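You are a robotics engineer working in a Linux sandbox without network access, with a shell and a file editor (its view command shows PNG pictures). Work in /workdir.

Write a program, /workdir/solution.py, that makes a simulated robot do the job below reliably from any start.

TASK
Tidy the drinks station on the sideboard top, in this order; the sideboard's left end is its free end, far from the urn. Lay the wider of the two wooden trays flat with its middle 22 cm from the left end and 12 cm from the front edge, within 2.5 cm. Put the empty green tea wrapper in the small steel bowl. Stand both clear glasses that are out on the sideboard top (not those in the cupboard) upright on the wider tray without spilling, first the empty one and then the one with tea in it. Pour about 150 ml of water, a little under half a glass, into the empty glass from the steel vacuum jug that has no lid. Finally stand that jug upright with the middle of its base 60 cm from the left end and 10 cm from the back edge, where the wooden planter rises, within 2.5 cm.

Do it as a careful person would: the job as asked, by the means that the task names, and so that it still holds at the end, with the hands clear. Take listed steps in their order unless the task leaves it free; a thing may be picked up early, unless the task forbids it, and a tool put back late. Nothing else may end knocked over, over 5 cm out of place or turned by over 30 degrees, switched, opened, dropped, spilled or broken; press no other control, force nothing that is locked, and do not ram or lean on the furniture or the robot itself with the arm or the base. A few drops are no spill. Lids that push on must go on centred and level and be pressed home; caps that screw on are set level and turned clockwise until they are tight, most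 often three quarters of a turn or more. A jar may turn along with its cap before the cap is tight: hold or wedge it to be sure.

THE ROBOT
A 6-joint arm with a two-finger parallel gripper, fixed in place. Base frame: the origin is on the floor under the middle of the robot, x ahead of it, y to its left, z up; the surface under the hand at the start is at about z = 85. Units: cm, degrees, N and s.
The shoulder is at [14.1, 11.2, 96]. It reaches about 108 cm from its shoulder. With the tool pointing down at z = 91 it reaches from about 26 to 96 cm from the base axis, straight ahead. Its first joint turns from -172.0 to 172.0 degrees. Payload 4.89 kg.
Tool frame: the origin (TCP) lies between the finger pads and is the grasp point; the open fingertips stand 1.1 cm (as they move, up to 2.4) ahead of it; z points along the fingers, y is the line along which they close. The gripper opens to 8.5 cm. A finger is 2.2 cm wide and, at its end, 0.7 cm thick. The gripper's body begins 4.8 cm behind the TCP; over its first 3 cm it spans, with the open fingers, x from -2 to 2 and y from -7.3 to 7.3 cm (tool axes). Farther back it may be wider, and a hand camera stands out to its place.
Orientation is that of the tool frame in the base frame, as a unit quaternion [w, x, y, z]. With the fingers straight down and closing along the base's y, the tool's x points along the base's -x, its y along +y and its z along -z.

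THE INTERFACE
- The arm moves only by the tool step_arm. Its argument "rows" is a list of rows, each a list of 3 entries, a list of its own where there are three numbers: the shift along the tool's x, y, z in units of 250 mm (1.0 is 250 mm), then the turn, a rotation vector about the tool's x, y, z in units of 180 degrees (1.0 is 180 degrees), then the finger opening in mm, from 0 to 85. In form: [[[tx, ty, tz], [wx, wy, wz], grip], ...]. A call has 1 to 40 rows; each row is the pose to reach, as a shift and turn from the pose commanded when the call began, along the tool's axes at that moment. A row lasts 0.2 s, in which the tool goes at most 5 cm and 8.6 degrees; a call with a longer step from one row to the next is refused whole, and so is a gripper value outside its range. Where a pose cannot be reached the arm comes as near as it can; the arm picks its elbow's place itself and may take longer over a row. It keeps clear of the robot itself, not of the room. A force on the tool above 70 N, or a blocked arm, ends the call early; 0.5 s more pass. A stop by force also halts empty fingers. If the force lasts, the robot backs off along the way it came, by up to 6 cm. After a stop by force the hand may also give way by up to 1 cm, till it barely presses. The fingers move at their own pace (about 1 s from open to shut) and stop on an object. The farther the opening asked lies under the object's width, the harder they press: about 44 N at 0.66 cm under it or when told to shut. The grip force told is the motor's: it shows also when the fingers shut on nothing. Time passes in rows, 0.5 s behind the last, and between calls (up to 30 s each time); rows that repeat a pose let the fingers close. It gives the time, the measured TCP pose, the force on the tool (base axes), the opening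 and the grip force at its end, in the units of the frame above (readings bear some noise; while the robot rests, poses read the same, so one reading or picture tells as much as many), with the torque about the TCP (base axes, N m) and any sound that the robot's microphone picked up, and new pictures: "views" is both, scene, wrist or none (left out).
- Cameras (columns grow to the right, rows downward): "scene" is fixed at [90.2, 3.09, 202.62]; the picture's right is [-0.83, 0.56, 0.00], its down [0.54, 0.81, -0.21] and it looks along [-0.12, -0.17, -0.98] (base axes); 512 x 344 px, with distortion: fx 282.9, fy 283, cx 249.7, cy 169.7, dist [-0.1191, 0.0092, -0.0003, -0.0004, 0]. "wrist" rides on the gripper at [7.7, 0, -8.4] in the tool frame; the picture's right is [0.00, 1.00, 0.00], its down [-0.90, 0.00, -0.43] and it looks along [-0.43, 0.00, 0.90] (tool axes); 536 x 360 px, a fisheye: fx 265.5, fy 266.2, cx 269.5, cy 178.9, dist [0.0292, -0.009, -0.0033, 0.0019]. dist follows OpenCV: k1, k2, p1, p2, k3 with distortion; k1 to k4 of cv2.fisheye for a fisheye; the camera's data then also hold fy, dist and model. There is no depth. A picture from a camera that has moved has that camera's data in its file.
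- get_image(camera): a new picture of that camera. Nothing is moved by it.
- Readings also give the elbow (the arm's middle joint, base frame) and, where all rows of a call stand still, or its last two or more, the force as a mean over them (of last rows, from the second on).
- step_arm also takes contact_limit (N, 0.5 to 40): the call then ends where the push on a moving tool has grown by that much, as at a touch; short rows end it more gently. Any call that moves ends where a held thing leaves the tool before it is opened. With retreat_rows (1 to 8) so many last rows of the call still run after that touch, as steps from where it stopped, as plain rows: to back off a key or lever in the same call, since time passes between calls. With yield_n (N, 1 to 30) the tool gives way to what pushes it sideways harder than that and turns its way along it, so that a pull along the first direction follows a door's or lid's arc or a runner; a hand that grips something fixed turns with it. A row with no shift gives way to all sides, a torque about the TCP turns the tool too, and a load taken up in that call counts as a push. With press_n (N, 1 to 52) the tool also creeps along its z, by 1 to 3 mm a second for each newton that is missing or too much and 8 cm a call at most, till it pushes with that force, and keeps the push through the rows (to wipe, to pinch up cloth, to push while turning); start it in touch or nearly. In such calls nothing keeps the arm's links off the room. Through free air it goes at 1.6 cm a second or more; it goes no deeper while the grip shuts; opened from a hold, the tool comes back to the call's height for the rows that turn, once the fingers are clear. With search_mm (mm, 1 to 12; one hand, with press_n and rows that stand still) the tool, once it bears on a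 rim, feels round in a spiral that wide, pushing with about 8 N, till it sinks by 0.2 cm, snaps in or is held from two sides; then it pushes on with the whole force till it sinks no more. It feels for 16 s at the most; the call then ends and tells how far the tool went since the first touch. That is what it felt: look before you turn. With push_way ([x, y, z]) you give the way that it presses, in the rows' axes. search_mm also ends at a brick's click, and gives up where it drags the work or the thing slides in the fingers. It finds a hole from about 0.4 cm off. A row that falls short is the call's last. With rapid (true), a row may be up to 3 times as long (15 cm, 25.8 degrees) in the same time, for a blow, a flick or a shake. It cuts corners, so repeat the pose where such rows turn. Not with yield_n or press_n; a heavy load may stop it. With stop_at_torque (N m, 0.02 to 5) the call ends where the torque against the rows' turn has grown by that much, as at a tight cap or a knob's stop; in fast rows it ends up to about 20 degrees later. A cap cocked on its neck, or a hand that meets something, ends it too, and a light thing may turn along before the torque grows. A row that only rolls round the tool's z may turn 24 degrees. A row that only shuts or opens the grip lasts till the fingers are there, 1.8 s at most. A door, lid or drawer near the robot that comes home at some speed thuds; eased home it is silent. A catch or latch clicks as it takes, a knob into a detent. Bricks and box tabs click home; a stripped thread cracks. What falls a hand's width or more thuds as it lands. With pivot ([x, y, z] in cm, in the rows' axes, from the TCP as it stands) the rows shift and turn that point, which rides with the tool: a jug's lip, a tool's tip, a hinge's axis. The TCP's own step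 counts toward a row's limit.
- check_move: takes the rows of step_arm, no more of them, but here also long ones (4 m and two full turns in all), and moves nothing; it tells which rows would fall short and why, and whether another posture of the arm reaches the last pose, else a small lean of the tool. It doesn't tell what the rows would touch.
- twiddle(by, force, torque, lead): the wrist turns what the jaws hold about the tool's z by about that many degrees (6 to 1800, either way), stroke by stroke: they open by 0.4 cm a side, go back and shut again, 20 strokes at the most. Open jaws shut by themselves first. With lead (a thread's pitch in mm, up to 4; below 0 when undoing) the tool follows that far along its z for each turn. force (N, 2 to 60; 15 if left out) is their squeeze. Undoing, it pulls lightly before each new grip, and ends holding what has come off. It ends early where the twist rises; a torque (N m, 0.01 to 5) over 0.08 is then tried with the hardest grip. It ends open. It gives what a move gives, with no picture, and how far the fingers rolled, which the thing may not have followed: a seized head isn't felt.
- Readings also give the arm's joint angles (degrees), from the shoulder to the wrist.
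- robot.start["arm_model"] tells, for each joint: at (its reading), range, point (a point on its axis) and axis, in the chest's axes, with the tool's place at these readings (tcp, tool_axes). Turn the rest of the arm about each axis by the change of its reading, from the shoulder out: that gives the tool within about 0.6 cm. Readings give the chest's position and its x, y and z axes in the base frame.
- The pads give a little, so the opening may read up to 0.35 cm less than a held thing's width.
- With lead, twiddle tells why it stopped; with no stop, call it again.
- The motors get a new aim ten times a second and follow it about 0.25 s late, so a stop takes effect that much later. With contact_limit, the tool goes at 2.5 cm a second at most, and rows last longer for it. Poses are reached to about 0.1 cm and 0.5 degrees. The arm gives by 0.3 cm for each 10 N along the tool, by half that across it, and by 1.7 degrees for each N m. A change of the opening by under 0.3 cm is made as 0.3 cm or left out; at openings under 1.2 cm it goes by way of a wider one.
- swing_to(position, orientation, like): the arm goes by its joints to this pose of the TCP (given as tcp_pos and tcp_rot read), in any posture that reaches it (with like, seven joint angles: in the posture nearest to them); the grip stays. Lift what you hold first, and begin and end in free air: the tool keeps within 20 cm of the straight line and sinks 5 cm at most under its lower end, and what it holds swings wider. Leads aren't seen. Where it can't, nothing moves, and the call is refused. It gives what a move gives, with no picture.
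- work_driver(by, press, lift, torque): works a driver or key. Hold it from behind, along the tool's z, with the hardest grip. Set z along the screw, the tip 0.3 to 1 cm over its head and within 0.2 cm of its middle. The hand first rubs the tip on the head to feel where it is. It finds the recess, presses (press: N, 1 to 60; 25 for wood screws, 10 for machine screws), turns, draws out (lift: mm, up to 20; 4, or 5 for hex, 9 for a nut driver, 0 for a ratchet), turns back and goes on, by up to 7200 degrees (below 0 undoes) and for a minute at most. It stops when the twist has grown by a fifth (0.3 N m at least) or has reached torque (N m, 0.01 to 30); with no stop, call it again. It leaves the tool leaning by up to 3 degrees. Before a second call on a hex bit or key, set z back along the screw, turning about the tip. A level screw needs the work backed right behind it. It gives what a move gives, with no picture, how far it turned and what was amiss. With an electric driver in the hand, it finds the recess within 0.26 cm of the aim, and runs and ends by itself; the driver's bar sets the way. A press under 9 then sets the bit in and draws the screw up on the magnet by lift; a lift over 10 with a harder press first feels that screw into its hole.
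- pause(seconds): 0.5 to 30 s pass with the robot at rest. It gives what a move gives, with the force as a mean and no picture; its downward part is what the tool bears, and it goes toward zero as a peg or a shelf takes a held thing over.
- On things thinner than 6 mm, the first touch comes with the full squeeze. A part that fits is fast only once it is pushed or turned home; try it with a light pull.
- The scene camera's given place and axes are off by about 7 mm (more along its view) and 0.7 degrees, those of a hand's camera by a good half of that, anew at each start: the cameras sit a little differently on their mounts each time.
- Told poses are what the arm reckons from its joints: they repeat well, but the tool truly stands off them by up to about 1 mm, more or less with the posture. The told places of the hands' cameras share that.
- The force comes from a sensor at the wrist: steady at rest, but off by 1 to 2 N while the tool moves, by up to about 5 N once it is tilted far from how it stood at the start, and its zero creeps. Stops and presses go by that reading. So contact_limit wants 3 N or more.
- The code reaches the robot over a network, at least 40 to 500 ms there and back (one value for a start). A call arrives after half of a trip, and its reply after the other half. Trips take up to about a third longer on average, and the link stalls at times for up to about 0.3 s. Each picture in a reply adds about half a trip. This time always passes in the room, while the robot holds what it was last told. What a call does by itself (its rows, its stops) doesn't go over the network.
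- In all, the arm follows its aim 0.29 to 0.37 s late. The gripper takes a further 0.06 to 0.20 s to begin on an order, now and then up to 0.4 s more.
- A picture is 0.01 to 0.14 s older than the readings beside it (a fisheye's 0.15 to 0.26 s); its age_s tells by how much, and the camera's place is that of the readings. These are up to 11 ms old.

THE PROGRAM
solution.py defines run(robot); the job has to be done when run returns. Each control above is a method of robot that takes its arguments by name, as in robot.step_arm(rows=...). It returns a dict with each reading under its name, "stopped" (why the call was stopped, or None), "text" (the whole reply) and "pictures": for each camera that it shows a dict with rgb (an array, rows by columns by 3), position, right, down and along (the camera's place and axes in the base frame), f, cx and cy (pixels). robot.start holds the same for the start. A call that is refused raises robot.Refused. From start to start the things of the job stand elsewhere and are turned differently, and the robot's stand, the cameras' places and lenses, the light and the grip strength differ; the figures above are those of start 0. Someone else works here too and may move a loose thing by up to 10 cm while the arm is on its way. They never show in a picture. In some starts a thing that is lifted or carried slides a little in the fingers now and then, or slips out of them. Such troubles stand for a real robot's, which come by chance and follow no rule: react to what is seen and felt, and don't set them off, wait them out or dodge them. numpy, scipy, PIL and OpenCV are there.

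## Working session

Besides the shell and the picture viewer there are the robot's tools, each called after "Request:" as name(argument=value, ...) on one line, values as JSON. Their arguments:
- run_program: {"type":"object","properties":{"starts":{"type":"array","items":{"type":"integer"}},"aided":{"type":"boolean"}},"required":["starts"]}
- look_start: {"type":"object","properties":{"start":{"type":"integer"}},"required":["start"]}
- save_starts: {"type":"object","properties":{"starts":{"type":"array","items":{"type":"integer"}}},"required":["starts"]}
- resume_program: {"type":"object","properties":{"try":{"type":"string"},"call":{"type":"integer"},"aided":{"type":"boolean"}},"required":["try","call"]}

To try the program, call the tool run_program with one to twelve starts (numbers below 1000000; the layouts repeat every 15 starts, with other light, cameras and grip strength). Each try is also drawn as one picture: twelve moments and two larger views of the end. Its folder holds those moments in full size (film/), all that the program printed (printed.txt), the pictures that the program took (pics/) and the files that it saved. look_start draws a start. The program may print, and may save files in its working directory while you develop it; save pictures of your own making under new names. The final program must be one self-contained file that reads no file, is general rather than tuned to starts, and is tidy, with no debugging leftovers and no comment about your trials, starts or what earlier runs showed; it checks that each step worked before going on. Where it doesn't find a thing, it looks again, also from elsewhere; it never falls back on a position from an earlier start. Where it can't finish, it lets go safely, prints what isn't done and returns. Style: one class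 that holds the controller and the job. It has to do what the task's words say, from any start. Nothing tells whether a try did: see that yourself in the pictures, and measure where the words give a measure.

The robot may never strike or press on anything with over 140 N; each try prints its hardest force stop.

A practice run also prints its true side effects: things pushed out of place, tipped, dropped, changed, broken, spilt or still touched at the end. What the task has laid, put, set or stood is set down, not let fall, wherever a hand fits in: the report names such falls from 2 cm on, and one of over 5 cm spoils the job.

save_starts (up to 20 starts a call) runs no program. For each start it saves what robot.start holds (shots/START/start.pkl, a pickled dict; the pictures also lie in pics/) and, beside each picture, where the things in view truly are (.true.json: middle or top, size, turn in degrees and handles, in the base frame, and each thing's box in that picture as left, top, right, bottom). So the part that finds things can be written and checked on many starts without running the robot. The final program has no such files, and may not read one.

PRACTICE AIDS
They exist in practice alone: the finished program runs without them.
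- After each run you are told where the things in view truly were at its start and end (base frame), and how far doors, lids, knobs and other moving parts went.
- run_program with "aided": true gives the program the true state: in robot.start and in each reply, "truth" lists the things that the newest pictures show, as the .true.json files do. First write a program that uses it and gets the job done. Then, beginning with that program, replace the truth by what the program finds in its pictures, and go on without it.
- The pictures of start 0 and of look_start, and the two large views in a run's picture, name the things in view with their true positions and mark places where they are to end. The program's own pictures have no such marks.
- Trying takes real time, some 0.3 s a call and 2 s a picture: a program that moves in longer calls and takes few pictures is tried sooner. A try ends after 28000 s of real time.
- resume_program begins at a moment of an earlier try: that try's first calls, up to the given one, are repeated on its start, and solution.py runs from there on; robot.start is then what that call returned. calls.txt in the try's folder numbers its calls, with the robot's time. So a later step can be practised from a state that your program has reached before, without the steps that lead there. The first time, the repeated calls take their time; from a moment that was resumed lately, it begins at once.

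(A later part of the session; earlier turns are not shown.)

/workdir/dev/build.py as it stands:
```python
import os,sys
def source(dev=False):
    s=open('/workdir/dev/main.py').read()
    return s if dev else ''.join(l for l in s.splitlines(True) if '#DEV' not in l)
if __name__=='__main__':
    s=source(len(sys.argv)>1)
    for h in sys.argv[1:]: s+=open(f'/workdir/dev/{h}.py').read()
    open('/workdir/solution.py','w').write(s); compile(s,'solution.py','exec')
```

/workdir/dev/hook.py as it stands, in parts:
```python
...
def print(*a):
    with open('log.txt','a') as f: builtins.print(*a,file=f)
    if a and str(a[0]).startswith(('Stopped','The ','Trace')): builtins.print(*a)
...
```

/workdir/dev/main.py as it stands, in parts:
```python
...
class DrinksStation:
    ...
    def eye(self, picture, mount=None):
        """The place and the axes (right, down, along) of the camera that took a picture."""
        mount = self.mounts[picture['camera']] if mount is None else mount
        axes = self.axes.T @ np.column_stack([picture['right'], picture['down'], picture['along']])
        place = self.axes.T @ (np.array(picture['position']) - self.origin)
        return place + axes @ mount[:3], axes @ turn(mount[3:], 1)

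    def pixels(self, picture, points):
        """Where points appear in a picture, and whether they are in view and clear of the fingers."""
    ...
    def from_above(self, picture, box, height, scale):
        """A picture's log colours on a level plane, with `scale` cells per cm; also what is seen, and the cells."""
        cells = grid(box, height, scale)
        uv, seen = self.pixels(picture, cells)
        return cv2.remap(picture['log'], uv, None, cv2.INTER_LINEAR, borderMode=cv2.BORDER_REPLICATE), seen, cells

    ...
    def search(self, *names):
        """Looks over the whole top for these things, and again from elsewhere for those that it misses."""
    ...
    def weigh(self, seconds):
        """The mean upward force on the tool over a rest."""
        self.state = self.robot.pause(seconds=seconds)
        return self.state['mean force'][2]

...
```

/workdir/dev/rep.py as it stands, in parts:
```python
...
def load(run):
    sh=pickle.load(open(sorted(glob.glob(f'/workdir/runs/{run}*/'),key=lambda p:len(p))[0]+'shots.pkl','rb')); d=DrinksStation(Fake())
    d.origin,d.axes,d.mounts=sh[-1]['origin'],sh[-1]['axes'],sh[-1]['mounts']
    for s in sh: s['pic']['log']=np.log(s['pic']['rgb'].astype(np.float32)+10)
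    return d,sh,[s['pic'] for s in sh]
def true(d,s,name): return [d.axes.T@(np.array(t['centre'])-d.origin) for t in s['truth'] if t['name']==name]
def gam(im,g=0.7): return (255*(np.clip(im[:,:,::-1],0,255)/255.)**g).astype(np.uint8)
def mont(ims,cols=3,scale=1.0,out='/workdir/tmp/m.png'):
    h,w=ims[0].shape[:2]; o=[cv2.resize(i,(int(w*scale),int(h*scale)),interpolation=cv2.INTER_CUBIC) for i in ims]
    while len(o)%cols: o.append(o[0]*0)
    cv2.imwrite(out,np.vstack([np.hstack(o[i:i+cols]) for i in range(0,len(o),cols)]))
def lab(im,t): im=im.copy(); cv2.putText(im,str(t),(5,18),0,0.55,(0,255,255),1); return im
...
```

View /workdir/tmp/m.png

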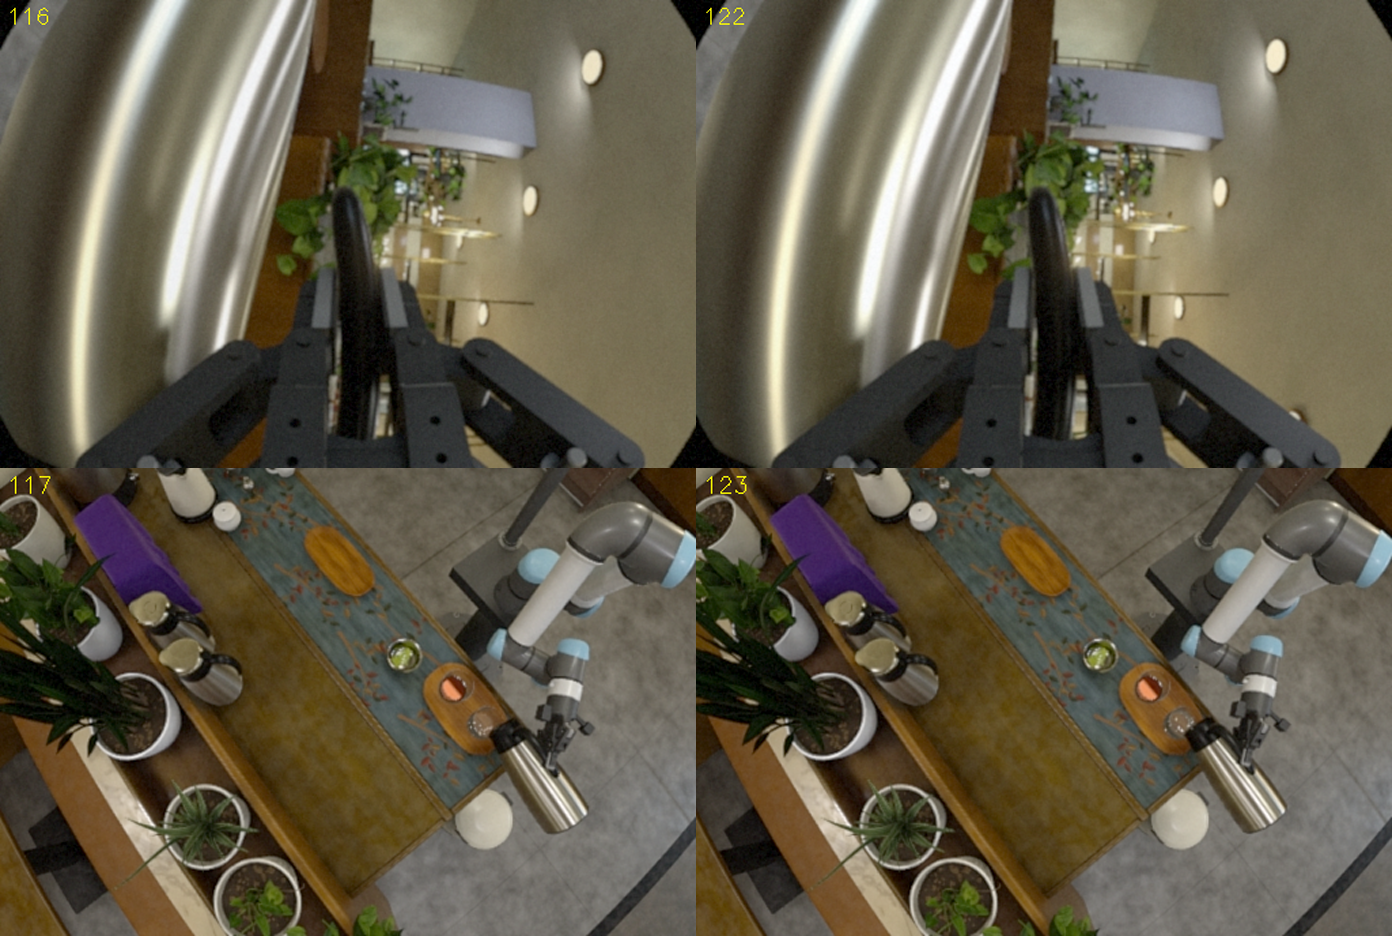

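```bash
cd /workdir && cat > tmp/z.py <<'E'
import sys
exec(open('dev/rep.py').read().split("if __name__=='__main__':\n    d,")[0])
import re
ims=[]
for run in sys.argv[1:]:
    d,sh,P=load(run)
    L=open(glob.glob(f'runs/{run}/log.txt')[0]).read().splitlines()
    idx=[];tot=0
    for l in L:
        m=re.search(r'total (\S+)',l)
        if m: tot=float(m[1])
        m=re.search(r'TRACK (\d+) .*?tilt (\S+)',l)
        if m and float(m[2])>70: idx.append((int(m[1]),tot))
        if 'HEFT' in l: heft=l.split()[-1]; break
    idx=idx[-7:]+[(idx[-1][0]+2,float(heft))]
    g=max(true(d,sh[idx[0][0]],'glass'),key=lambda c:c[1])
    for i,t in idx:
        uv,_=d.pixels(P[i],g[None]); u,v=np.rint(uv[0]).astype(int)
        im=cv2.resize(gam(P[i]['rgb'])[v-18:v+18,u-18:u+18],(200,200),interpolation=cv2.INTER_CUBIC)
        ims.append(lab(im,'%d: %.0f'%(i,t)))
    print(run,g,d.eye(P[i])[0])
mont(ims,8)
E
python tmp/z.py 029_start20 029_start50 029_start56 029_start23 027_start40
```

```text
029_start20 [ 12.66 -15.36   5.1 ] [ 55.17 -29.48 117.7 ]
029_start50 [ 12.93 -14.63   5.1 ] [ 47.1  -49.96 118.32]
029_start56 [ 12.68 -15.62   5.1 ] [ 52.35 -13.31 113.39]
029_start23 [ 13.59 -14.77   5.1 ] [ 49.46 -15.71 149.2 ]
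027_start40 [ 12.3  -15.17   5.1 ] [ 56.21 -12.7  114.9 ]
```

View /workdir/tmp/m.png

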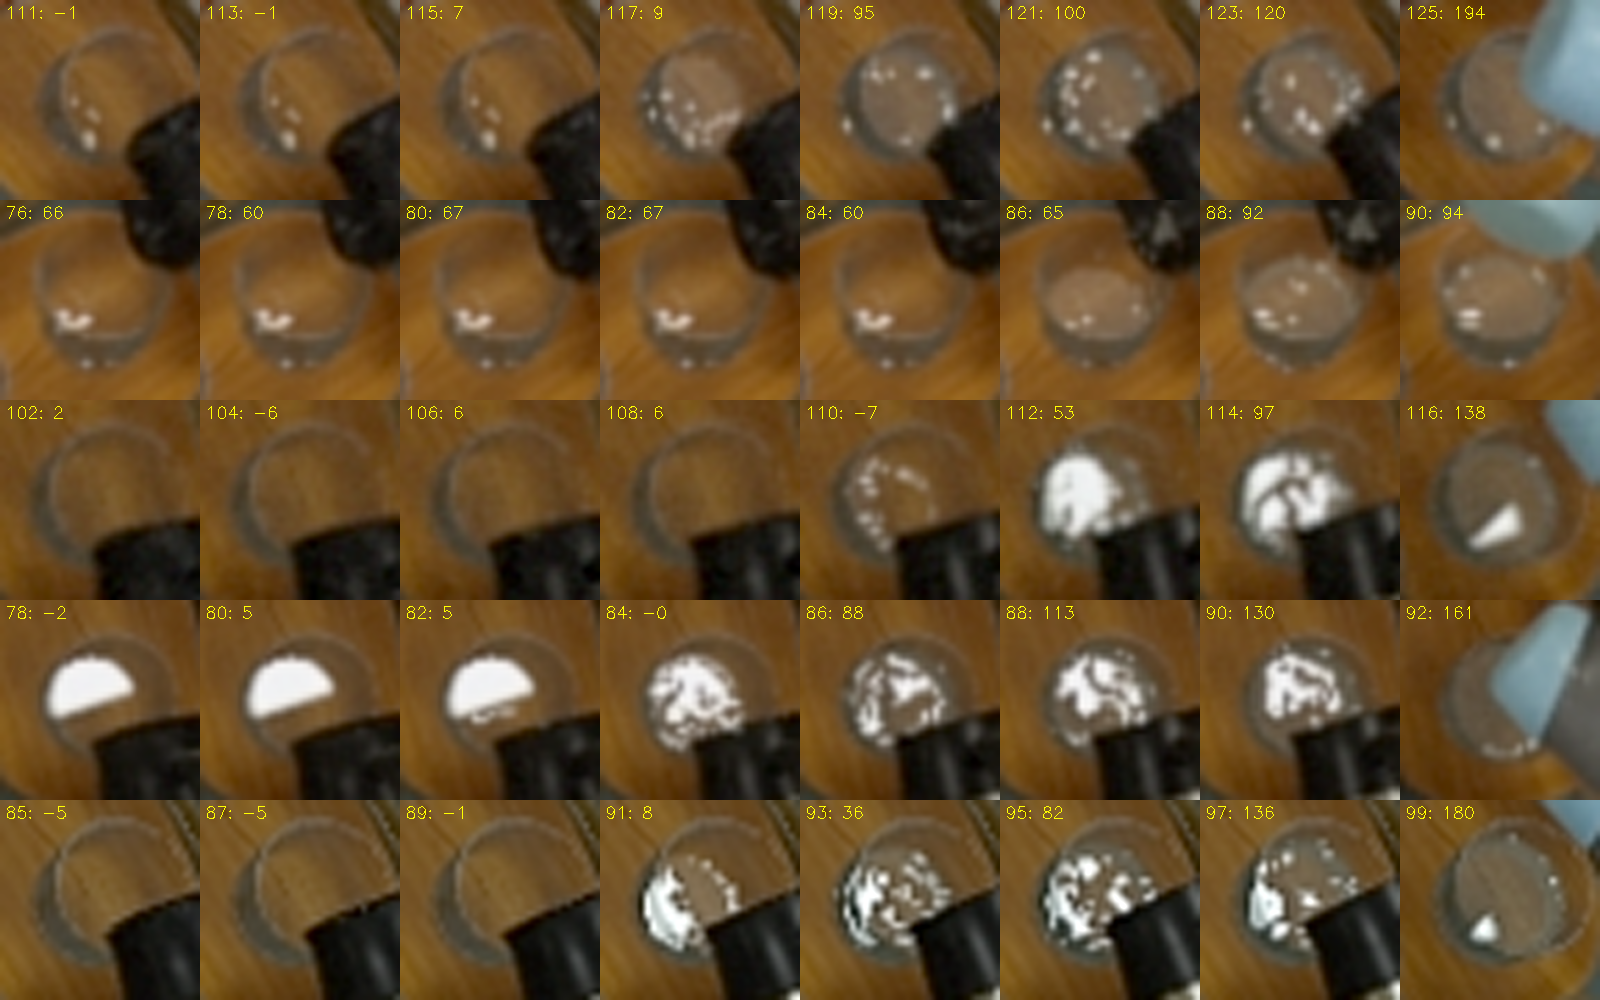

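```bash
cd /workdir && grep -h "POUR\|HEFT\|WEIGHT\|DETOUR" runs/029_start50/log.txt | cut -c1-60 | head -60; cat > tmp/pl.py <<'E'
import sys,glob,re,numpy as np,cv2
try:
    import matplotlib; matplotlib.use('Agg'); import matplotlib.pyplot as plt
except Exception as e: print(e)
E
python tmp/pl.py; ls dev tmp | head -80
```

```text
 301.3 WEIGHT 11.56 1.8
 349.0 POUR hand 78.9 jug 80.1 total -1.0 rate 0.0 lip [ 0.1
 351.6 POUR hand 78.9 jug 79.2 total -3.0 rate 0.0 lip [ 0.1
 356.1 POUR hand 80.4 jug 80.7 total 23.5 rate 7.2 lip [ 0.2
 357.9 POUR hand 80.4 jug 80.7 total 21.6 rate 4.6 lip [ 0.2
 360.5 POUR hand 80.4 jug 80.4 total 27.7 rate 2.6 lip [ 0.2
 365.1 POUR hand 81.9 jug 81.8 total 43.5 rate 3.0 lip [ 0.0
 367.7 POUR hand 81.9 jug 82.1 total 55.5 rate 6.1 lip [ 0.2
 369.4 POUR hand 81.9 jug 82.0 total 71.9 rate 8.5 lip [ 0.2
 371.2 POUR hand 81.9 jug 82.1 total 96.1 rate 7.6 lip [ 0.2
 372.9 POUR hand 81.9 jug 82.0 total 72.2 rate 0.0 lip [ 0.2
 377.4 POUR hand 82.9 jug 83.1 total 65.5 rate 1.2 lip [ 0.2
 380.1 POUR hand 82.9 jug 82.9 total 57.5 rate 0.0 lip [ 0.2
 384.6 POUR hand 84.0 jug 84.2 total 66.5 rate 1.2 lip [ 0.1
 387.4 POUR hand 84.0 jug 84.3 total 66.6 rate 1.4 lip [ 0.1
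 391.9 POUR hand 85.1 jug 84.8 total 60.3 rate 0.0 lip [ 0.1
 394.6 POUR hand 85.1 jug 84.2 total 63.8 rate 0.0 lip [-0.8
 399.1 POUR hand 86.1 jug 85.6 total 66.9 rate 0.0 lip [ 0.2
 401.8 POUR hand 86.1 jug 85.8 total 65.8 rate 0.0 lip [ 0.4
 406.3 POUR hand 87.2 jug 86.7 total 67.4 rate 0.6 lip [ 0.2
 408.9 POUR hand 87.2 jug 87.1 total 69.3 rate 0.5 lip [ 0.5
 413.4 POUR hand 88.2 jug 88.3 total 60.1 rate 0.0 lip [ 0.1
 416.1 POUR hand 88.2 jug 88.4 total 61.1 rate 0.0 lip [ 0.2
 420.7 POUR hand 89.3 jug 89.7 total 65.1 rate 3.0 lip [ 0.1
 423.4 POUR hand 89.3 jug 89.4 total 66.2 rate 1.8 lip [ 0.4
 427.9 POUR hand 90.3 jug 90.1 total 92.5 rate 3.6 lip [ 0.2
 430.6 POUR hand 90.3 jug 89.7 total 102.6 rate 3.5 lip [-0.
 435.2 POUR hand 90.9 jug 90.3 total 151.2 rate 6.2 lip [ 0.
 511.5 HEFT 94
 550.6 WEIGHT 11.33 1.76
 593.7 POUR hand 79.3 jug 80.5 total 1.0 rate 0.6 lip [ 0.18
 596.4 POUR hand 79.3 jug 79.4 total 1.7 rate 0.5 lip [ 0.31
 600.9 POUR hand 80.1 jug 80.1 total 0.3 rate 0.0 lip [ 0.21
 603.6 POUR hand 80.1 jug 80.0 total 1.8 rate 0.2 lip [ 0.07
 608.1 POUR hand 80.9 jug 80.7 total -3.2 rate 0.0 lip [ 0.0
 610.8 POUR hand 80.9 jug 80.4 total -7.3 rate 0.0 lip [ 0.0
 615.3 POUR hand 81.7 jug 81.1 total 3.7 rate 1.2 lip [ 0.25
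 618.0 POUR hand 81.7 jug 81.2 total -3.9 rate 0.0 lip [ 0.2
 622.5 POUR hand 82.5 jug 82.4 total 2.8 rate 1.2 lip [ 0.2 
 625.1 POUR hand 82.5 jug 82.6 total -2.6 rate 0.0 lip [ 0.2
 629.7 POUR hand 83.3 jug 82.9 total 0.8 rate 0.0 lip [ 0.24
 632.4 POUR hand 83.3 jug 83.1 total -1.8 rate 0.0 lip [ 0.3
 636.9 POUR hand 84.1 jug 84.2 total 1.8 rate 0.0 lip [ 0.19
 639.6 POUR hand 84.1 jug 84.3 total 3.8 rate 0.0 lip [ 0.13
 644.1 POUR hand 84.9 jug 84.8 total -4.5 rate 0.0 lip [ 0.1
 646.8 POUR hand 84.9 jug 84.2 total -2.9 rate 0.1 lip [-0.6
 652.2 POUR hand 85.7 jug 85.4 total 0.7 rate 0.6 lip [ 0.11
 654.9 POUR hand 85.7 jug 85.6 total -1.9 rate 0.0 lip [ 0.5
 659.4 POUR hand 86.5 jug 86.1 total 0.6 rate 0.0 lip [ 0.25
 662.1 POUR hand 86.5 jug 86.1 total -1.4 rate 0.0 lip [ 0.5
 666.6 POUR hand 87.3 jug 87.0 total 8.5 rate 2.4 lip [ 0.03
 669.3 POUR hand 87.3 jug 86.6 total 6.3 rate 0.8 lip [-0.68
 673.8 POUR hand 88.1 jug 87.2 total -3.1 rate 0.0 lip [ 0.3
 676.5 POUR hand 88.1 jug 87.6 total -5.1 rate 0.0 lip [ 0.6
 681.1 POUR hand 88.9 jug 88.7 total 4.5 rate 3.0 lip [ 0.14
 683.7 POUR hand 88.9 jug 88.8 total 2.5 rate 1.1 lip [ 0.58
 688.2 POUR hand 89.7 jug 89.3 total 1.7 rate 0.0 lip [ 0.21
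 690.9 POUR hand 89.7 jug 89.3 total 4.3 rate 0.5 lip [ 0.43
 695.4 POUR hand 90.5 jug 90.1 total 6.7 rate 0.6 lip [ 0.19
 698.0 POUR hand 90.5 jug 89.9 total 8.7 rate 0.7 lip [-0.42
No module named 'matplotlib'
dev:
base.py
build.py
cam.py
e1.py
e2.py
e3.py
e4.py
e5.py
e6.py
e7.py
e8.py
ed.py
exp.py
exp2.py
exp3.py
hook.py
kal.py
level.py
main.py
main_v1.py
main_v2.py
main_v3.py
mont.py
mouth.py
mouth2.py
per.py
probe.py
rep.py
sum.py
survey.py
tour.py

tmp:
M.pkl
a.py
e.py
geo.py
ik0.py
ik1.py
ik2.py
j1.py
j2.py
jugcases.pkl
lg.py
m.png
m_scene_0.png
m_scene_12.png
m_scene_4.png
m_scene_8.png
m_wrist_0.png
m_wrist_12.png
m_wrist_4.png
m_wrist_8.png
mo.py
mont.py
orth.py
p.py
pl.py
r1.py
r2.py
t1.py
tab.py
tab2.py
v.py
w.py
w2.py
water.pkl
z.py
```

```bash
cd /workdir && awk '$1>345 && $1<440 {printf "%.1f %s F %.3f tilt %.2f T %s %s %s f %s %s %s w %s\n",$1,$2,$3,$4,$5,$6,$7,$8,$9,$10,$14}' runs/029_start50/weigh.txt | head -60; cat dev/kal.py | head -60
```

```text
346.8 1.0 F -10.480 tilt 78.90 T -0.65 0.26 0.3 f 3.4 -0.1 -10.5 w 1.48
348.5 1.0 F -10.490 tilt 78.90 T -0.64 0.25 0.3 f 3.4 0.1 -10.6 w 1.48
351.1 1.0 F -10.510 tilt 78.90 T -0.64 0.26 0.37 f 3.7 -0.4 -10.6 w 1.48
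353.9 1.0 F -10.570 tilt 80.40 T -0.62 0.26 0.37 f 3.4 -0.8 -10.5 w 1.48
355.6 1.0 F -10.450 tilt 80.40 T -0.61 0.25 0.36 f 3.6 -0.6 -10.3 w 1.48
357.4 1.0 F -10.410 tilt 80.40 T -0.64 0.29 0.42 f 3.6 -1.0 -10.3 w 1.48
360.0 1.0 F -10.340 tilt 80.40 T -0.62 0.24 0.35 f 3.6 -0.4 -10.6 w 1.48
362.9 1.0 F -11.070 tilt 81.81 T -0.63 0.17 0.35 f 3.6 -0.5 -11.0 w 1.48
364.6 1.0 F -11.020 tilt 81.81 T -0.6 0.15 0.34 f 3.7 -0.3 -11.0 w 1.48
367.2 1.0 F -10.820 tilt 81.91 T -0.63 0.18 0.34 f 3.4 -0.5 -11.2 w 1.48
368.9 1.0 F -10.660 tilt 81.81 T -0.64 0.21 0.44 f 3.6 -1.1 -11.0 w 1.48
370.7 1.0 F -10.560 tilt 81.91 T -0.69 0.28 0.42 f 3.8 -0.7 -10.4 w 1.48
372.4 1.0 F -10.810 tilt 81.81 T -0.6 0.18 0.38 f 4.2 -0.4 -11.0 w 1.48
375.2 1.0 F -10.650 tilt 82.95 T -0.68 0.25 0.29 f 3.6 0.2 -10.5 w 1.48
376.9 1.0 F -10.630 tilt 82.95 T -0.69 0.25 0.32 f 3.7 0.0 -10.7 w 1.48
379.6 1.0 F -10.690 tilt 82.95 T -0.68 0.26 0.4 f 3.6 -0.6 -10.6 w 1.48
382.4 1.0 F -10.850 tilt 84.24 T -0.64 0.15 0.35 f 3.2 -0.5 -11.1 w 1.48
384.1 1.0 F -10.830 tilt 84.24 T -0.69 0.21 0.35 f 3.3 -0.4 -10.6 w 1.48
386.9 1.0 F -10.790 tilt 84.24 T -0.66 0.18 0.36 f 3.3 -0.5 -11.1 w 1.48
389.7 1.0 F -11.130 tilt 84.78 T -0.67 0.17 0.26 f 3.4 0.2 -11.0 w 1.48
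391.4 1.0 F -11.160 tilt 84.78 T -0.67 0.17 0.27 f 3.2 0.0 -11.2 w 1.48
394.1 1.0 F -11.140 tilt 84.78 T -0.68 0.17 0.26 f 3.3 0.2 -11.0 w 1.48
396.9 1.0 F -10.530 tilt 86.11 T -0.69 0.17 0.35 f 3.4 -0.4 -10.8 w 1.48
398.6 1.0 F -10.560 tilt 86.11 T -0.7 0.2 0.34 f 3.7 -0.1 -10.6 w 1.48
401.3 1.0 F -10.570 tilt 86.11 T -0.7 0.2 0.35 f 3.6 -0.2 -10.6 w 1.48
404.1 1.0 F -11.380 tilt 87.06 T -0.64 0.09 0.31 f 3.1 -0.3 -11.6 w 1.48
405.8 1.0 F -11.370 tilt 87.06 T -0.66 0.13 0.32 f 3.3 -0.3 -11.2 w 1.48
408.4 1.0 F -11.360 tilt 87.06 T -0.66 0.11 0.3 f 3.1 -0.3 -11.3 w 1.48
411.2 1.0 F -11.100 tilt 88.31 T -0.68 0.18 0.37 f 4.2 -0.2 -11.0 w 1.48
412.9 1.0 F -11.110 tilt 88.31 T -0.69 0.18 0.37 f 3.9 -0.3 -10.9 w 1.48
415.6 1.0 F -11.100 tilt 88.31 T -0.66 0.15 0.36 f 4.0 -0.2 -11.2 w 1.48
418.5 1.0 F -11.150 tilt 89.54 T -0.64 0.13 0.36 f 3.8 -0.2 -11.3 w 1.48
420.2 1.0 F -11.100 tilt 89.54 T -0.65 0.13 0.33 f 3.5 -0.1 -11.2 w 1.48
422.9 1.0 F -11.070 tilt 89.54 T -0.67 0.15 0.34 f 3.6 -0.2 -11.1 w 1.48
425.7 1.0 F -10.730 tilt 90.18 T -0.66 0.12 0.37 f 4.2 -0.1 -11.0 w 1.48
427.4 1.0 F -10.670 tilt 90.18 T -0.67 0.13 0.38 f 4.3 0.0 -10.8 w 1.48
430.1 1.0 F -10.580 tilt 90.18 T -0.68 0.16 0.35 f 4.2 0.0 -10.4 w 1.48
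432.9 1.0 F -10.070 tilt 90.76 T -0.7 0.15 0.35 f 3.9 -0.3 -10.1 w 1.48
434.7 1.0 F -9.960 tilt 90.76 T -0.7 0.14 0.33 f 3.6 -0.2 -10.1 w 1.48
import numpy as np,sys,glob,re
way=np.array([np.cos(np.radians(-95)),np.sin(np.radians(-95)),0])
def sim(r,a=0.43,b=0.8,R=11,q0=5,q1=0.4,lag=1.2):
    W=np.loadtxt(f'runs/{r}/weigh.txt'); W=W[W[:,3]>60]; s=1000*(W[:,4:7]+np.cross(0.14*W[:,10:13],W[:,7:10]))@way
    g=np.r_[0,np.cumsum(np.abs(np.diff(W[:,3]))>0.05)]
    dry=[]; poured=rate=P=0; until=W[0,0]-2.7; out=[]
    for j in range(g.max()+1):
        t=W[g==j,0]; loss=102*(W[g==j,2]-W[g==j,2][0])
        if len(t)<2: continue
        first,now=(np.polyfit(t[p],loss[p],1)[0] for p in (np.s_[:3],np.s_[-3:]))
        br=(t[0]-until)*(a*rate+b*max(first,0)); P1=P+(q0+q1*br)**2; K=P1/(P1+R*R)
        m=np.mean(s[g==j]-loss); z=m-np.mean(dry or [m])
        tot=poured+br+K*(z-poured-br)+loss[-1]
        fl=loss[-1]>6 or tot>25
        if fl: poured,rate,P=tot,max(now,0),P1*(1-K); out.append(round(tot))
        else: poured=rate=P=0; dry.append(s[g==j].mean())
        until=t[-1]
    return tot+lag*now,out
if __name__=='__main__':
    D={'017_start5':134,'017_start7':148,'018_start8':188,'018_start13':183,'018_start12':176,'018_start9':150,'018_start10':145}
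    for kw in ({},dict(R=1000),dict(R=1),dict(b=0.6),dict(R=7)):
        e=[sim(r,**kw)[0]-0.97*v for r,v in D.items()]; print(kw,np.round(e),'mean %.1f sd %.1f'%(np.mean(e),np.std(e)))
    for r in D: print(r,sim(r))
```

```bash
cd /workdir && cat > tmp/on.py <<'E'
import sys,re,os
exec(open('dev/rep.py').read().split("if __name__=='__main__':\n    d,")[0])
out=[]
for f in sorted(glob.glob('runs/02[45679]*/log.txt')):
    run=f.split('/')[1]; L=open(f).read().splitlines()
    if not any('HEFT' in l for l in L): continue
    d,sh,P=load(run); cur=[]; pours=[]; hand_=None; water=0
    for l in L:
        m=re.search(r'^\s*(\S+) POUR hand (\S+) jug \S+ total (\S+) rate (\S+)',l)
        if m: hand_=tuple(map(float,m.groups())); last=hand_
        m=re.search(r'^\s*(\S+) TRACK (\d+) .*?tilt (\S+)',l)
        if m and float(m[3])>70 and hand_: cur.append((int(m[2]),float(m[1]),hand_[1],float(m[3]),hand_[2]))
        m=re.search(r'see empty glass \d+ \d+ \[(.*?)\]',l)
        if m and not cur: g=np.r_[np.array(m[1].split(),float),0.75]
        if 'HEFT' in l and cur:
            w=float(l.split()[-1]); crops=[]
            for c in cur:
                im,seen,cells=d.from_above(P[c[0]],(g[0]-8,g[0]+8,g[1]-8,g[1]+8),3.0,3); crops.append(im)
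            out.append(dict(run=run,steps=cur,before=water,after=w,crops=np.array(crops),eye=d.eye(P[cur[0][0]])[0]-g,last=last)); water=w; cur=[]; hand_=None
pickle.dump(out,open('tmp/pours.pkl','wb')); print(len(out))
E
python tmp/on.py; cat > tmp/on2.py <<'E'
import pickle,numpy as np,cv2
from scipy import ndimage
np.set_printoptions(precision=2, suppress=True, linewidth=200)
O=pickle.load(open('tmp/pours.pkl','rb'))
x,y=np.meshgrid(*[np.arange(48)/3-8]*2,indexing='ij')
M=(np.hypot(x,y)<3.3)&(y<0.5)
for o in O:
    C=ndimage.gaussian_filter(o['crops'][:,:48,:48],(0,1,1,0))
    D=C[1:]-C[:-1]; D-=np.median(D,axis=(1,2),keepdims=True)
    s=np.sqrt((D[:,M]**2).mean((1,2)))
    print(o['run'],o['before'],o['after'],o['last'][2],' '.join('%d(%d)'%(1000*a,c[4]) for a,c in zip(s,o['steps'][1:])))
E
python tmp/on2.py
```

```text
25
026_start21 0 130.0 129.5 34(2) 32(6) 22(-3) 24(7) 33(6) 28(9) 27(-7) 304(-3) 901(7) 475(119)Traceback (most recent call last):
  File "/workdir/tmp/on2.py", line 9, in <module>
    D=C[1:]-C[:-1]; D-=np.median(D,axis=(1,2),keepdims=True)
                       ~~~~~~~~~^^^^^^^^^^^^^^^^^^^^^^^^^^^^
    return _ureduce(a, func=_median, keepdims=keepdims, axis=axis, out=out,
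                    overwrite_input=overwrite_input)
    a = a.reshape(a.shape[:nkeep] + (-1,))
ValueError: cannot reshape array of size 0 into shape (0,3,newaxis)
```

```bash
cd /workdir && sed -i 's/^for o in O:/for o in O:\n    if len(o["steps"])<2: continue/' tmp/on2.py && python tmp/on2.py
```

```text
026_start21 0 130.0 129.5 34(2) 32(6) 22(-3) 24(7) 33(6) 28(9) 27(-7) 304(-3) 901(7) 475(119)
026_start31 0 148.0 156.3 11(-4) 10(-1) 9(0) 9(-5) 190(-6) 400(9) 378(111)
026_start33 0 129.0 134.7 42(-1) 43(-5) 39(19) 45(15) 48(-1) 44(2) 215(-4) 146(34) 89(102)
026_start41 0 146.0 130.4 47(4) 58(-3) 27(0) 37(6) 32(-10) 38(2) 45(-2) 33(0) 39(7) 39(-5) 35(1) 35(-5) 32(-2) 30(-2) 29(1) 30(-3) 33(5) 31(2) 59(0) 212(13) 115(83) 135(103) 50(111)
026_start42 0 146.0 127.4 21(7) 13(-2) 19(7) 17(6) 12(-1) 13(2) 354(9) 228(115)
026_start43 0 154.0 150.3 28(2) 22(0) 26(-1) 25(-4) 25(4) 242(7) 118(69) 111(114)
026_start44 0 131.0 125.0 16(-2) 17(0) 14(-1) 15(2) 11(-1) 14(0) 755(13) 270(52)
026_start45 0 126.0 136.0 9(0) 10(0) 12(4) 15(-2) 11(0) 15(2) 343(8) 151(112)
026_start45 126.0 129.0 19.1 6(0) 7(6)
026_start45 129.0 196.0 36.4 8(0) 11(0) 7(-1) 7(-2) 10(2) 8(-1) 10(0) 9(1) 8(-4) 9(-2) 7(9) 6(-1) 29(0) 18(1)
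026_start46 0 123.0 124.9 22(12) 22(2) 27(-27) 26(92) 21(35) 17(57) 42(27) 271(-4) 96(54)
026_start46 123.0 170.0 55.9 14(14) 18(4) 17(4) 16(4) 18(-2) 13(0) 21(-5) 16(6) 18(-3) 19(-3) 17(-3) 23(-3) 46(5)
026_start47 0 144.0 129.9 12(9) 7(-4) 10(-5) 8(2) 8(-1) 282(4) 83(57) 51(121)
026_start49 0 136.0 121.7 11(-4) 13(-1) 11(2) 14(-1) 13(-1) 307(-2) 306(9) 335(40)
027_start40 0 180.0 165.5 9(6) 10(4) 10(4) 9(-4) 10(-4) 11(0) 830(8) 401(36) 396(82) 364(135)
027_start48 0 158.0 160.7 23(-1) 27(-4) 20(6) 26(0) 21(9) 22(6) 303(64) 123(102) 110(118)
027_start52 0 160.0 149.6 33(13) 32(9) 36(11) 41(7) 45(0) 304(3) 64(2) 75(139)
027_start54 0 139.0 148.5 24(12) 25(3) 30(0) 23(-3) 20(1) 23(4) 961(36) 300(117)
027_start55 0 141.0 150.0 44(5) 31(-1) 44(5) 37(0) 54(0) 42(-1) 76(1) 562(7) 309(108) 327(121)
029_start20 0 194.0 150.7 21(1) 22(1) 21(9) 20(-1) 13(-1) 21(7) 300(9) 176(95) 159(99) 156(120)
029_start23 0 161.0 140.6 5(-3) 5(-2) 4(-1) 4(1) 4(-2) 3(5) 99(4) 307(0) 535(87) 504(112) 278(130)
029_start50 0 94.0 151.2 13(21) 10(43) 9(65) 8(66) 11(60) 12(66) 9(67) 12(60) 203(65) 95(92)
029_start50 94.0 157.0 57.4 11(0) 9(-3) 9(3) 8(2) 9(0) 11(1) 8(-4) 10(0) 11(0) 12(8) 9(-3) 7(4) 6(1) 9(6) 30(10) 78(47)
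029_start56 0 138.0 147.5 26(-2) 28(0) 27(0) 21(2) 29(-5) 30(6) 26(5) 331(-6) 1029(53) 420(96)
```

```bash
cd /workdir && cat > tmp/fit.py <<'E'
import pickle,numpy as np,cv2
from scipy import ndimage,optimize
np.set_printoptions(precision=2, suppress=True, linewidth=200)
O=pickle.load(open('tmp/pours.pkl','rb'))
x,y=np.meshgrid(*[np.arange(48)/3-8]*2,indexing='ij')
M=(np.hypot(x,y)<3.3)&(y<0.5)
way=np.array([np.cos(np.radians(-95)),np.sin(np.radians(-95)),0])
D=[]
for o in O:
    if len(o['steps'])<3: continue
    C=ndimage.gaussian_filter(o['crops'][:,:48,:48],(0,1,1,0))
    d=C[1:]-C[:-1]; d-=np.median(d,axis=(1,2),keepdims=True)
    s=np.r_[0,np.sqrt((d[:,M]**2).mean((1,2)))]
    wet=[i for i in range(3,len(s)) if s[i]>2.2*np.median(s[1:i])+0.005]
    if not wet: print('no onset',o['run']); continue
    i=wet[0]; W=np.loadtxt(f"runs/{o['run']}/weigh.txt"); t0=o['steps'][0][1]; 
    W=W[(W[:,3]>60)&(W[:,0]>t0-6)&(W[:,0]<o['last'][0]+0.1)]
    g=np.r_[0,np.cumsum(np.abs(np.diff(W[:,3]))>0.15)]
    rests=[W[g==j] for j in range(g.max()+1)]
    o.update(rests=rests,t_dry=o['steps'][i-1][1],t_wet=o['steps'][i][1]); D.append(o)
    if __name__=='__main__':
        print(o['run'],o['before'],o['after'],'count',o['last'][2])
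        for r in rests:
            if r[-1,0]>o['t_dry']: print('    %.1f'%r[:,3].mean(),'t %.1f'%(r[0,0]-o['t_wet']),np.round(102*(r[1:,2]-r[0,2])),'T %.0f'%(1000*(r[:,4:7]+np.cross(0.14*r[:,10:13],r[:,7:10]))@way).mean(),'F %.0f'%(102*r[0,2]),'ptp %.2f'%np.ptp(r[:,3]))
pickle.dump(D,open('tmp/pours2.pkl','wb'))
E
python tmp/fit.py
```

```text
026_start21 0 130.0 count 129.5
    87.9 t -9.0 [-6. -5.] T -1096 F -1256 ptp 0.00
    90.1 t -2.2 [-4.  0.] T -1085 F -1241 ptp 0.00
    91.0 t 4.6 [4. 7.] T -1082 F -1214 ptp 0.00
    93.0 t 11.5 [21. 38. 57. 67. 75. 82. 93.] T -993 F -1205 ptp 0.00
026_start31 0 148.0 count 156.3
    86.9 t -10.4 [-5. -4.] T -1315 F -866 ptp 0.00
    88.5 t -2.3 [-8. -9.] T -1307 F -901 ptp 0.00
    89.8 t 5.7 [ 3. 13.] T -1290 F -903 ptp 0.00
    91.5 t 14.1 [22. 40. 48. 56. 69.] T -1216 F -780 ptp 0.15
    91.8 t 27.8 [5.] T -1149 F -696 ptp 0.00
026_start33 0 129.0 count 134.7
    85.9 t -8.3 [ 2. -1.] T -1296 F -846 ptp 0.00
    87.2 t -2.1 [-3. -5.] T -1302 F -902 ptp 0.00
    88.7 t 4.1 [ 9. 19. 24. 23.] T -1268 F -801 ptp 0.00
    90.0 t 13.7 [16. 29. 40. 43. 52.] T -1199 F -817 ptp 0.18
    90.5 t 24.7 [9.] T -1163 F -751 ptp 0.00
026_start41 0 146.0 count 130.4
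    110.2 t -10.7 [ 1. -5.] T -1347 F -1016 ptp 0.00
    111.4 t -2.4 [5. 9.] T -1323 F -1001 ptp 0.00
    113.1 t 6.0 [15. 30. 36. 45. 48. 53. 58. 60. 63. 64. 67.] T -1252 F -1018 ptp 0.12
    113.7 t 36.9 [8.] T -1219 F -919 ptp 0.00
026_start42 0 146.0 count 127.4
    89.6 t -11.8 [ 0. -9.] T -1042 F -1398 ptp 0.00
    91.0 t -2.6 [ 6. 10.] T -1055 F -1385 ptp 0.00
    92.7 t 6.6 [21. 41. 55. 61. 73.] T -958 F -1356 ptp 0.00
026_start43 0 154.0 count 150.3
    87.6 t -9.6 [1. 3.] T -1179 F -1431 ptp 0.00
    89.2 t -2.3 [3. 7.] T -1178 F -1427 ptp 0.00
    90.5 t 5.2 [16. 29. 32. 45.] T -1123 F -1372 ptp 0.00
    91.0 t 16.2 [ 8. 16.] T -1069 F -1362 ptp 0.00
    91.7 t 23.6 [12.] T -1045 F -1326 ptp 0.00
026_start44 0 131.0 count 125.0
    86.9 t -9.3 [0. 1.] T -1187 F -1448 ptp 0.00
    88.6 t -2.2 [5. 4.] T -1174 F -1466 ptp 0.00
    90.1 t 5.3 [16. 28. 34. 43.] T -1146 F -1425 ptp 0.00
    91.1 t 15.9 [11. 23. 33.] T -1070 F -1348 ptp 0.00
026_start45 0 126.0 count 136.0
    87.7 t -8.2 [1. 1.] T -1235 F -1086 ptp 0.00
    89.3 t -2.1 [ 5. 12.] T -1235 F -1083 ptp 0.00
    91.1 t 4.1 [ 22.  34.  47.  56.  63.  67.  74. 135. 143.] T -1137 F -1049 ptp 0.17
no onset 026_start45
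026_start45 129.0 196.0 count 36.4
    90.3 t -8.2 [-2. -1.] T -1058 F -930 ptp 0.00
    91.2 t -2.1 [0. 1.] T -1063 F -924 ptp 0.00
    91.5 t 4.1 [1. 4.] T -1067 F -940 ptp 0.00
    92.9 t 10.2 [14.] T -1030 F -867 ptp 0.00
026_start46 0 123.0 count 124.9
    88.6 t -8.7 [ -48. -101.] T -1144 F -1035 ptp 0.03
    89.5 t -2.2 [-10.  51.  38.  62.] T -1132 F -1112 ptp 0.12
    90.6 t 7.5 [-16.  -9.] T -1089 F -1049 ptp 0.07
    91.3 t 13.9 [30.] T -1041 F -1059 ptp 0.00
026_start46 123.0 170.0 count 55.9
    90.4 t -8.5 [-3. -4.] T -1048 F -1053 ptp 0.00
    91.0 t -2.1 [4. 7.] T -1051 F -1016 ptp 0.00
    91.7 t 4.3 [30.] T -1017 F -953 ptp 0.00
026_start47 0 144.0 count 129.9
    86.9 t -9.1 [0. 0.] T -1188 F -1075 ptp 0.00
    88.5 t -2.2 [1. 4.] T -1167 F -1114 ptp 0.00
    89.8 t 4.6 [17. 28. 37. 41. 50.] T -1136 F -1043 ptp 0.00
    91.0 t 16.7 [16. 26. 33. 42.] T -1068 F -987 ptp 0.00
026_start49 0 136.0 count 121.7
    88.3 t -8.2 [ -3. -10.] T -1368 F -895 ptp 0.00
    89.8 t -2.1 [0. 1.] T -1390 F -940 ptp 0.00
    91.5 t 3.9 [4. 2.] T -1369 F -921 ptp 0.15
    92.6 t 9.9 [11. 19. 22. 29.] T -1330 F -858 ptp 0.06
    93.8 t 19.3 [17. 35.] T -1264 F -814 ptp 0.15
027_start40 0 180.0 count 165.5
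    89.5 t -9.5 [2. 1.] T -1191 F -1208 ptp 0.00
    91.1 t -2.3 [3. 6.] T -1156 F -1211 ptp 0.00
    92.5 t 5.0 [13. 18. 27. 35.] T -1145 F -1196 ptp 0.00
    93.8 t 15.5 [11. 22. 28. 36.] T -1103 F -1107 ptp 0.12
    94.3 t 26.2 [11. 18. 23. 31.] T -1037 F -1078 ptp 0.00
    95.2 t 36.7 [7.] T -1006 F -1012 ptp 0.00
027_start48 0 158.0 count 160.7
    88.8 t -14.2 [ 3. -2.] T -1175 F -748 ptp 0.00
    90.9 t -8.2 [15. 26. 33. 42. 44. 54.] T -1115 F -720 ptp 0.18
    91.5 t 3.9 [ 9. 12. 17.] T -1076 F -670 ptp 0.07
    92.0 t 11.4 [ 5. 12.] T -1053 F -609 ptp 0.00
    92.6 t 17.4 [12.] T -1019 F -549 ptp 0.00
027_start52 0 160.0 count 149.6
    86.8 t -11.1 [-2.  4.] T -1176 F -1014 ptp 0.00
    88.8 t -2.5 [1. 2.] T -1186 F -1039 ptp 0.00
    89.6 t 6.2 [0. 8.] T -1163 F -1009 ptp 0.00
    91.6 t 14.8 [31. 51. 60. 67. 78.] T -1061 F -985 ptp 0.04
027_start54 0 139.0 count 148.5
    88.1 t -12.8 [2. 6.] T -1260 F -1241 ptp 0.00
    90.2 t -5.6 [12. 18. 23. 29.] T -1230 F -1190 ptp 0.00
    91.4 t 4.9 [21. 31. 41. 43. 52.] T -1150 F -1148 ptp 0.00
    91.8 t 17.1 [6.] T -1113 F -1090 ptp 0.00
027_start55 0 141.0 count 150.0
    88.5 t -8.4 [1. 3.] T -1265 F -1177 ptp 0.00
    90.2 t -2.1 [5. 8.] T -1267 F -1200 ptp 0.10
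    91.6 t 4.1 [23. 36. 45. 54. 61. 66. 69.] T -1172 F -1100 ptp 0.03
    92.2 t 18.3 [ 4. 11.] T -1140 F -1047 ptp 0.12
    92.6 t 24.6 [5.] T -1115 F -1033 ptp 0.00
029_start20 0 194.0 count 150.7
    88.4 t -8.6 [5. 5.] T -1155 F -1184 ptp 0.00
    89.8 t -2.1 [5. 4.] T -1146 F -1123 ptp 0.00
    91.7 t 4.7 [23. 37. 51. 62. 71. 73. 79.] T -1029 F -1121 ptp 0.15
    92.1 t 19.3 [ 5. 11.] T -1016 F -1015 ptp 0.00
    92.4 t 25.8 [ 7. 17.] T -982 F -1038 ptp 0.00
    93.0 t 32.2 [9.] T -952 F -1018 ptp 0.00
029_start23 0 161.0 count 140.6
    86.3 t -9.0 [3. 1.] T -1321 F -1013 ptp 0.00
    88.2 t -2.2 [3. 1.] T -1329 F -1040 ptp 0.00
    89.3 t 4.6 [1. 2.] T -1333 F -1000 ptp 0.00
    91.2 t 11.6 [22. 36. 42. 50. 55.] T -1243 F -979 ptp 0.00
    91.7 t 23.5 [ 8. 16. 20.] T -1224 F -914 ptp 0.00
    92.1 t 32.0 [ 7. 18.] T -1200 F -880 ptp 0.00
029_start50 0 94.0 count 151.2
    88.3 t -9.5 [-1.  0.] T -1250 F -1132 ptp 0.00
    89.5 t -2.2 [5. 8.] T -1243 F -1137 ptp 0.00
    90.2 t 5.0 [ 6. 15.] T -1187 F -1094 ptp 0.00
    90.8 t 12.2 [11.] T -1135 F -1027 ptp 0.00
029_start50 94.0 157.0 count 57.4
    90.5 t -9.4 [1. 3.] T -1140 F -1041 ptp 0.15
    91.4 t -2.2 [ 8. 19.] T -1163 F -987 ptp 0.00
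    92.1 t 5.0 [10. 16. 24.] T -1118 F -983 ptp 0.00
029_start56 0 138.0 count 147.5
    89.4 t -8.4 [6. 5.] T -1257 F -833 ptp 0.00
    90.9 t -2.1 [-3. -1.] T -1267 F -819 ptp 0.00
    92.6 t 4.3 [14. 26. 30. 40.] T -1194 F -779 ptp 0.00
    93.3 t 13.8 [ 8. 10. 14.] T -1134 F -722 ptp 0.00
    93.9 t 21.7 [10.] T -1089 F -719 ptp 0.00
```

```bash
cd /workdir && cat > tmp/fit2.py <<'E'
import pickle,numpy as np
from scipy import optimize
np.set_printoptions(precision=2, suppress=True, linewidth=200)
D=pickle.load(open('tmp/pours2.pkl','rb'))
way=np.array([np.cos(np.radians(-95)),np.sin(np.radians(-95)),0])
dt=0.1
def prep(o):
    R=[r for r in o['rests'] if r[-1,0]>o['t_dry']-0.1]
    T=np.arange(R[0][0,0]-1,R[-1][-1,0]+2.0,dt); th=np.zeros(len(T))
    W=np.vstack(R); kt=[];kv=[]
    for j,r in enumerate(R):
        kt+= [r[0,0]-1.2]+list(r[1:,0]) ; kv+=list(r[:,3])
        if j+1<len(R): kt.append(R[j+1][0,0]-1.7); kv.append(r[-1,3])
    th=np.interp(T,kt,kv); th=th-np.clip((T-R[-1][-1,0]-1.3)/0.6,0,1)*8
    return R,T,th
def sim(T,th,th0,S,k,p):
    V=np.zeros_like(th0); out=[]
    for a in th:
        V=V+dt*k*(np.maximum(S*(a-th0)-V,0)/50)**p; out.append(V)
    return np.array(out)
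PRE=[prep(o) for o in D]
def est(o,pre,S,k,p,sf=2.5,sT=1e3,sth=0.0,N=600,rng=None,walk=1.0):
    R,T,th=pre; th0=R[0][0,3]+np.linspace(-1,3,200)
    V=sim(T,th,th0,S,k,p); at=lambda t: V[np.clip(np.rint((t-T[0])/dt).astype(int),0,len(T)-1)]
    c=0
    for r in R:
        e=np.diff(102*r[:,2])[:,None]-np.diff(at(r[:,0]),axis=0); c=c+(2.5*np.log1p((e/sf)**2/4)).sum(0)
    c=c+np.where(at(o['t_dry'])>5,4,0)+np.where(at(o['t_wet'])<0.3,4,0)
    w=np.exp(c.min()-c); w/=w.sum()
    return V[-1]@w,c.min(),th0@w
def tq(r): return (1000*(r[:,4:7]+np.cross(0.14*r[:,10:13],r[:,7:10]))@way)
if __name__=='__main__':
    tru=np.array([o['after']-o['before'] for o in D])
    for S in (35,40,45,50,55,60):
      for k,p in ((6,1.0),(9,1.0),(5,1.5),(7,1.5),(10,1.5),(14,1.5),(7,2)):
        r=np.array([est(o,q,S,k,p) for o,q in zip(D,PRE)]); e=r[:,0]-tru
        print(S,k,p,'cost %.0f mean %.1f sd %.1f'%(r[:,1].sum(),e.mean(),e.std()))
E
python tmp/fit2.py
```

```text
35 6 1.0 cost 344 mean -39.3 sd 15.8
35 9 1.0 cost 342 mean -39.3 sd 16.2
35 5 1.5 cost 345 mean -39.3 sd 16.0
35 7 1.5 cost 346 mean -39.1 sd 15.9
35 10 1.5 cost 358 mean -39.2 sd 16.1
35 14 1.5 cost 380 mean -38.7 sd 16.4
35 7 2 cost 360 mean -39.4 sd 16.2
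40 6 1.0 cost 314 mean -32.1 sd 15.6
40 9 1.0 cost 305 mean -30.5 sd 16.2
40 5 1.5 cost 310 mean -31.2 sd 15.5
40 7 1.5 cost 309 mean -30.9 sd 15.5
40 10 1.5 cost 321 mean -30.1 sd 15.8
40 14 1.5 cost 346 mean -28.9 sd 16.1
40 7 2 cost 325 mean -30.6 sd 15.7
45 6 1.0 cost 289 mean -25.4 sd 16.5
45 9 1.0 cost 278 mean -22.0 sd 16.5
45 5 1.5 cost 282 mean -24.4 sd 16.1
45 7 1.5 cost 279 mean -22.9 sd 16.3
45 10 1.5 cost 293 mean -21.2 sd 16.2
45 14 1.5 cost 321 mean -19.5 sd 16.1
45 7 2 cost 297 mean -22.0 sd 16.3
50 6 1.0 cost 274 mean -18.5 sd 17.6
50 9 1.0 cost 264 mean -14.8 sd 16.3
50 5 1.5 cost 260 mean -17.5 sd 17.3
50 7 1.5 cost 259 mean -15.1 sd 17.1
50 10 1.5 cost 277 mean -13.2 sd 16.4
50 14 1.5 cost 306 mean -10.8 sd 16.2
50 7 2 cost 278 mean -13.6 sd 17.0
55 6 1.0 cost 270 mean -12.3 sd 18.4
55 9 1.0 cost 262 mean -8.8 sd 16.3
55 5 1.5 cost 249 mean -10.8 sd 18.6
55 7 1.5 cost 252 mean -8.4 sd 17.4
55 10 1.5 cost 272 mean -6.1 sd 16.7
55 14 1.5 cost 301 mean -2.8 sd 16.7
55 7 2 cost 269 mean -6.1 sd 17.7
60 6 1.0 cost 275 mean -7.5 sd 18.6
60 9 1.0 cost 269 mean -3.6 sd 17.3
60 5 1.5 cost 250 mean -5.3 sd 18.8
60 7 1.5 cost 256 mean -2.8 sd 17.7
60 10 1.5 cost 276 mean 0.6 sd 17.6
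60 14 1.5 cost 304 mean 4.8 sd 17.8
60 7 2 cost 269 mean 1.0 sd 18.5
```

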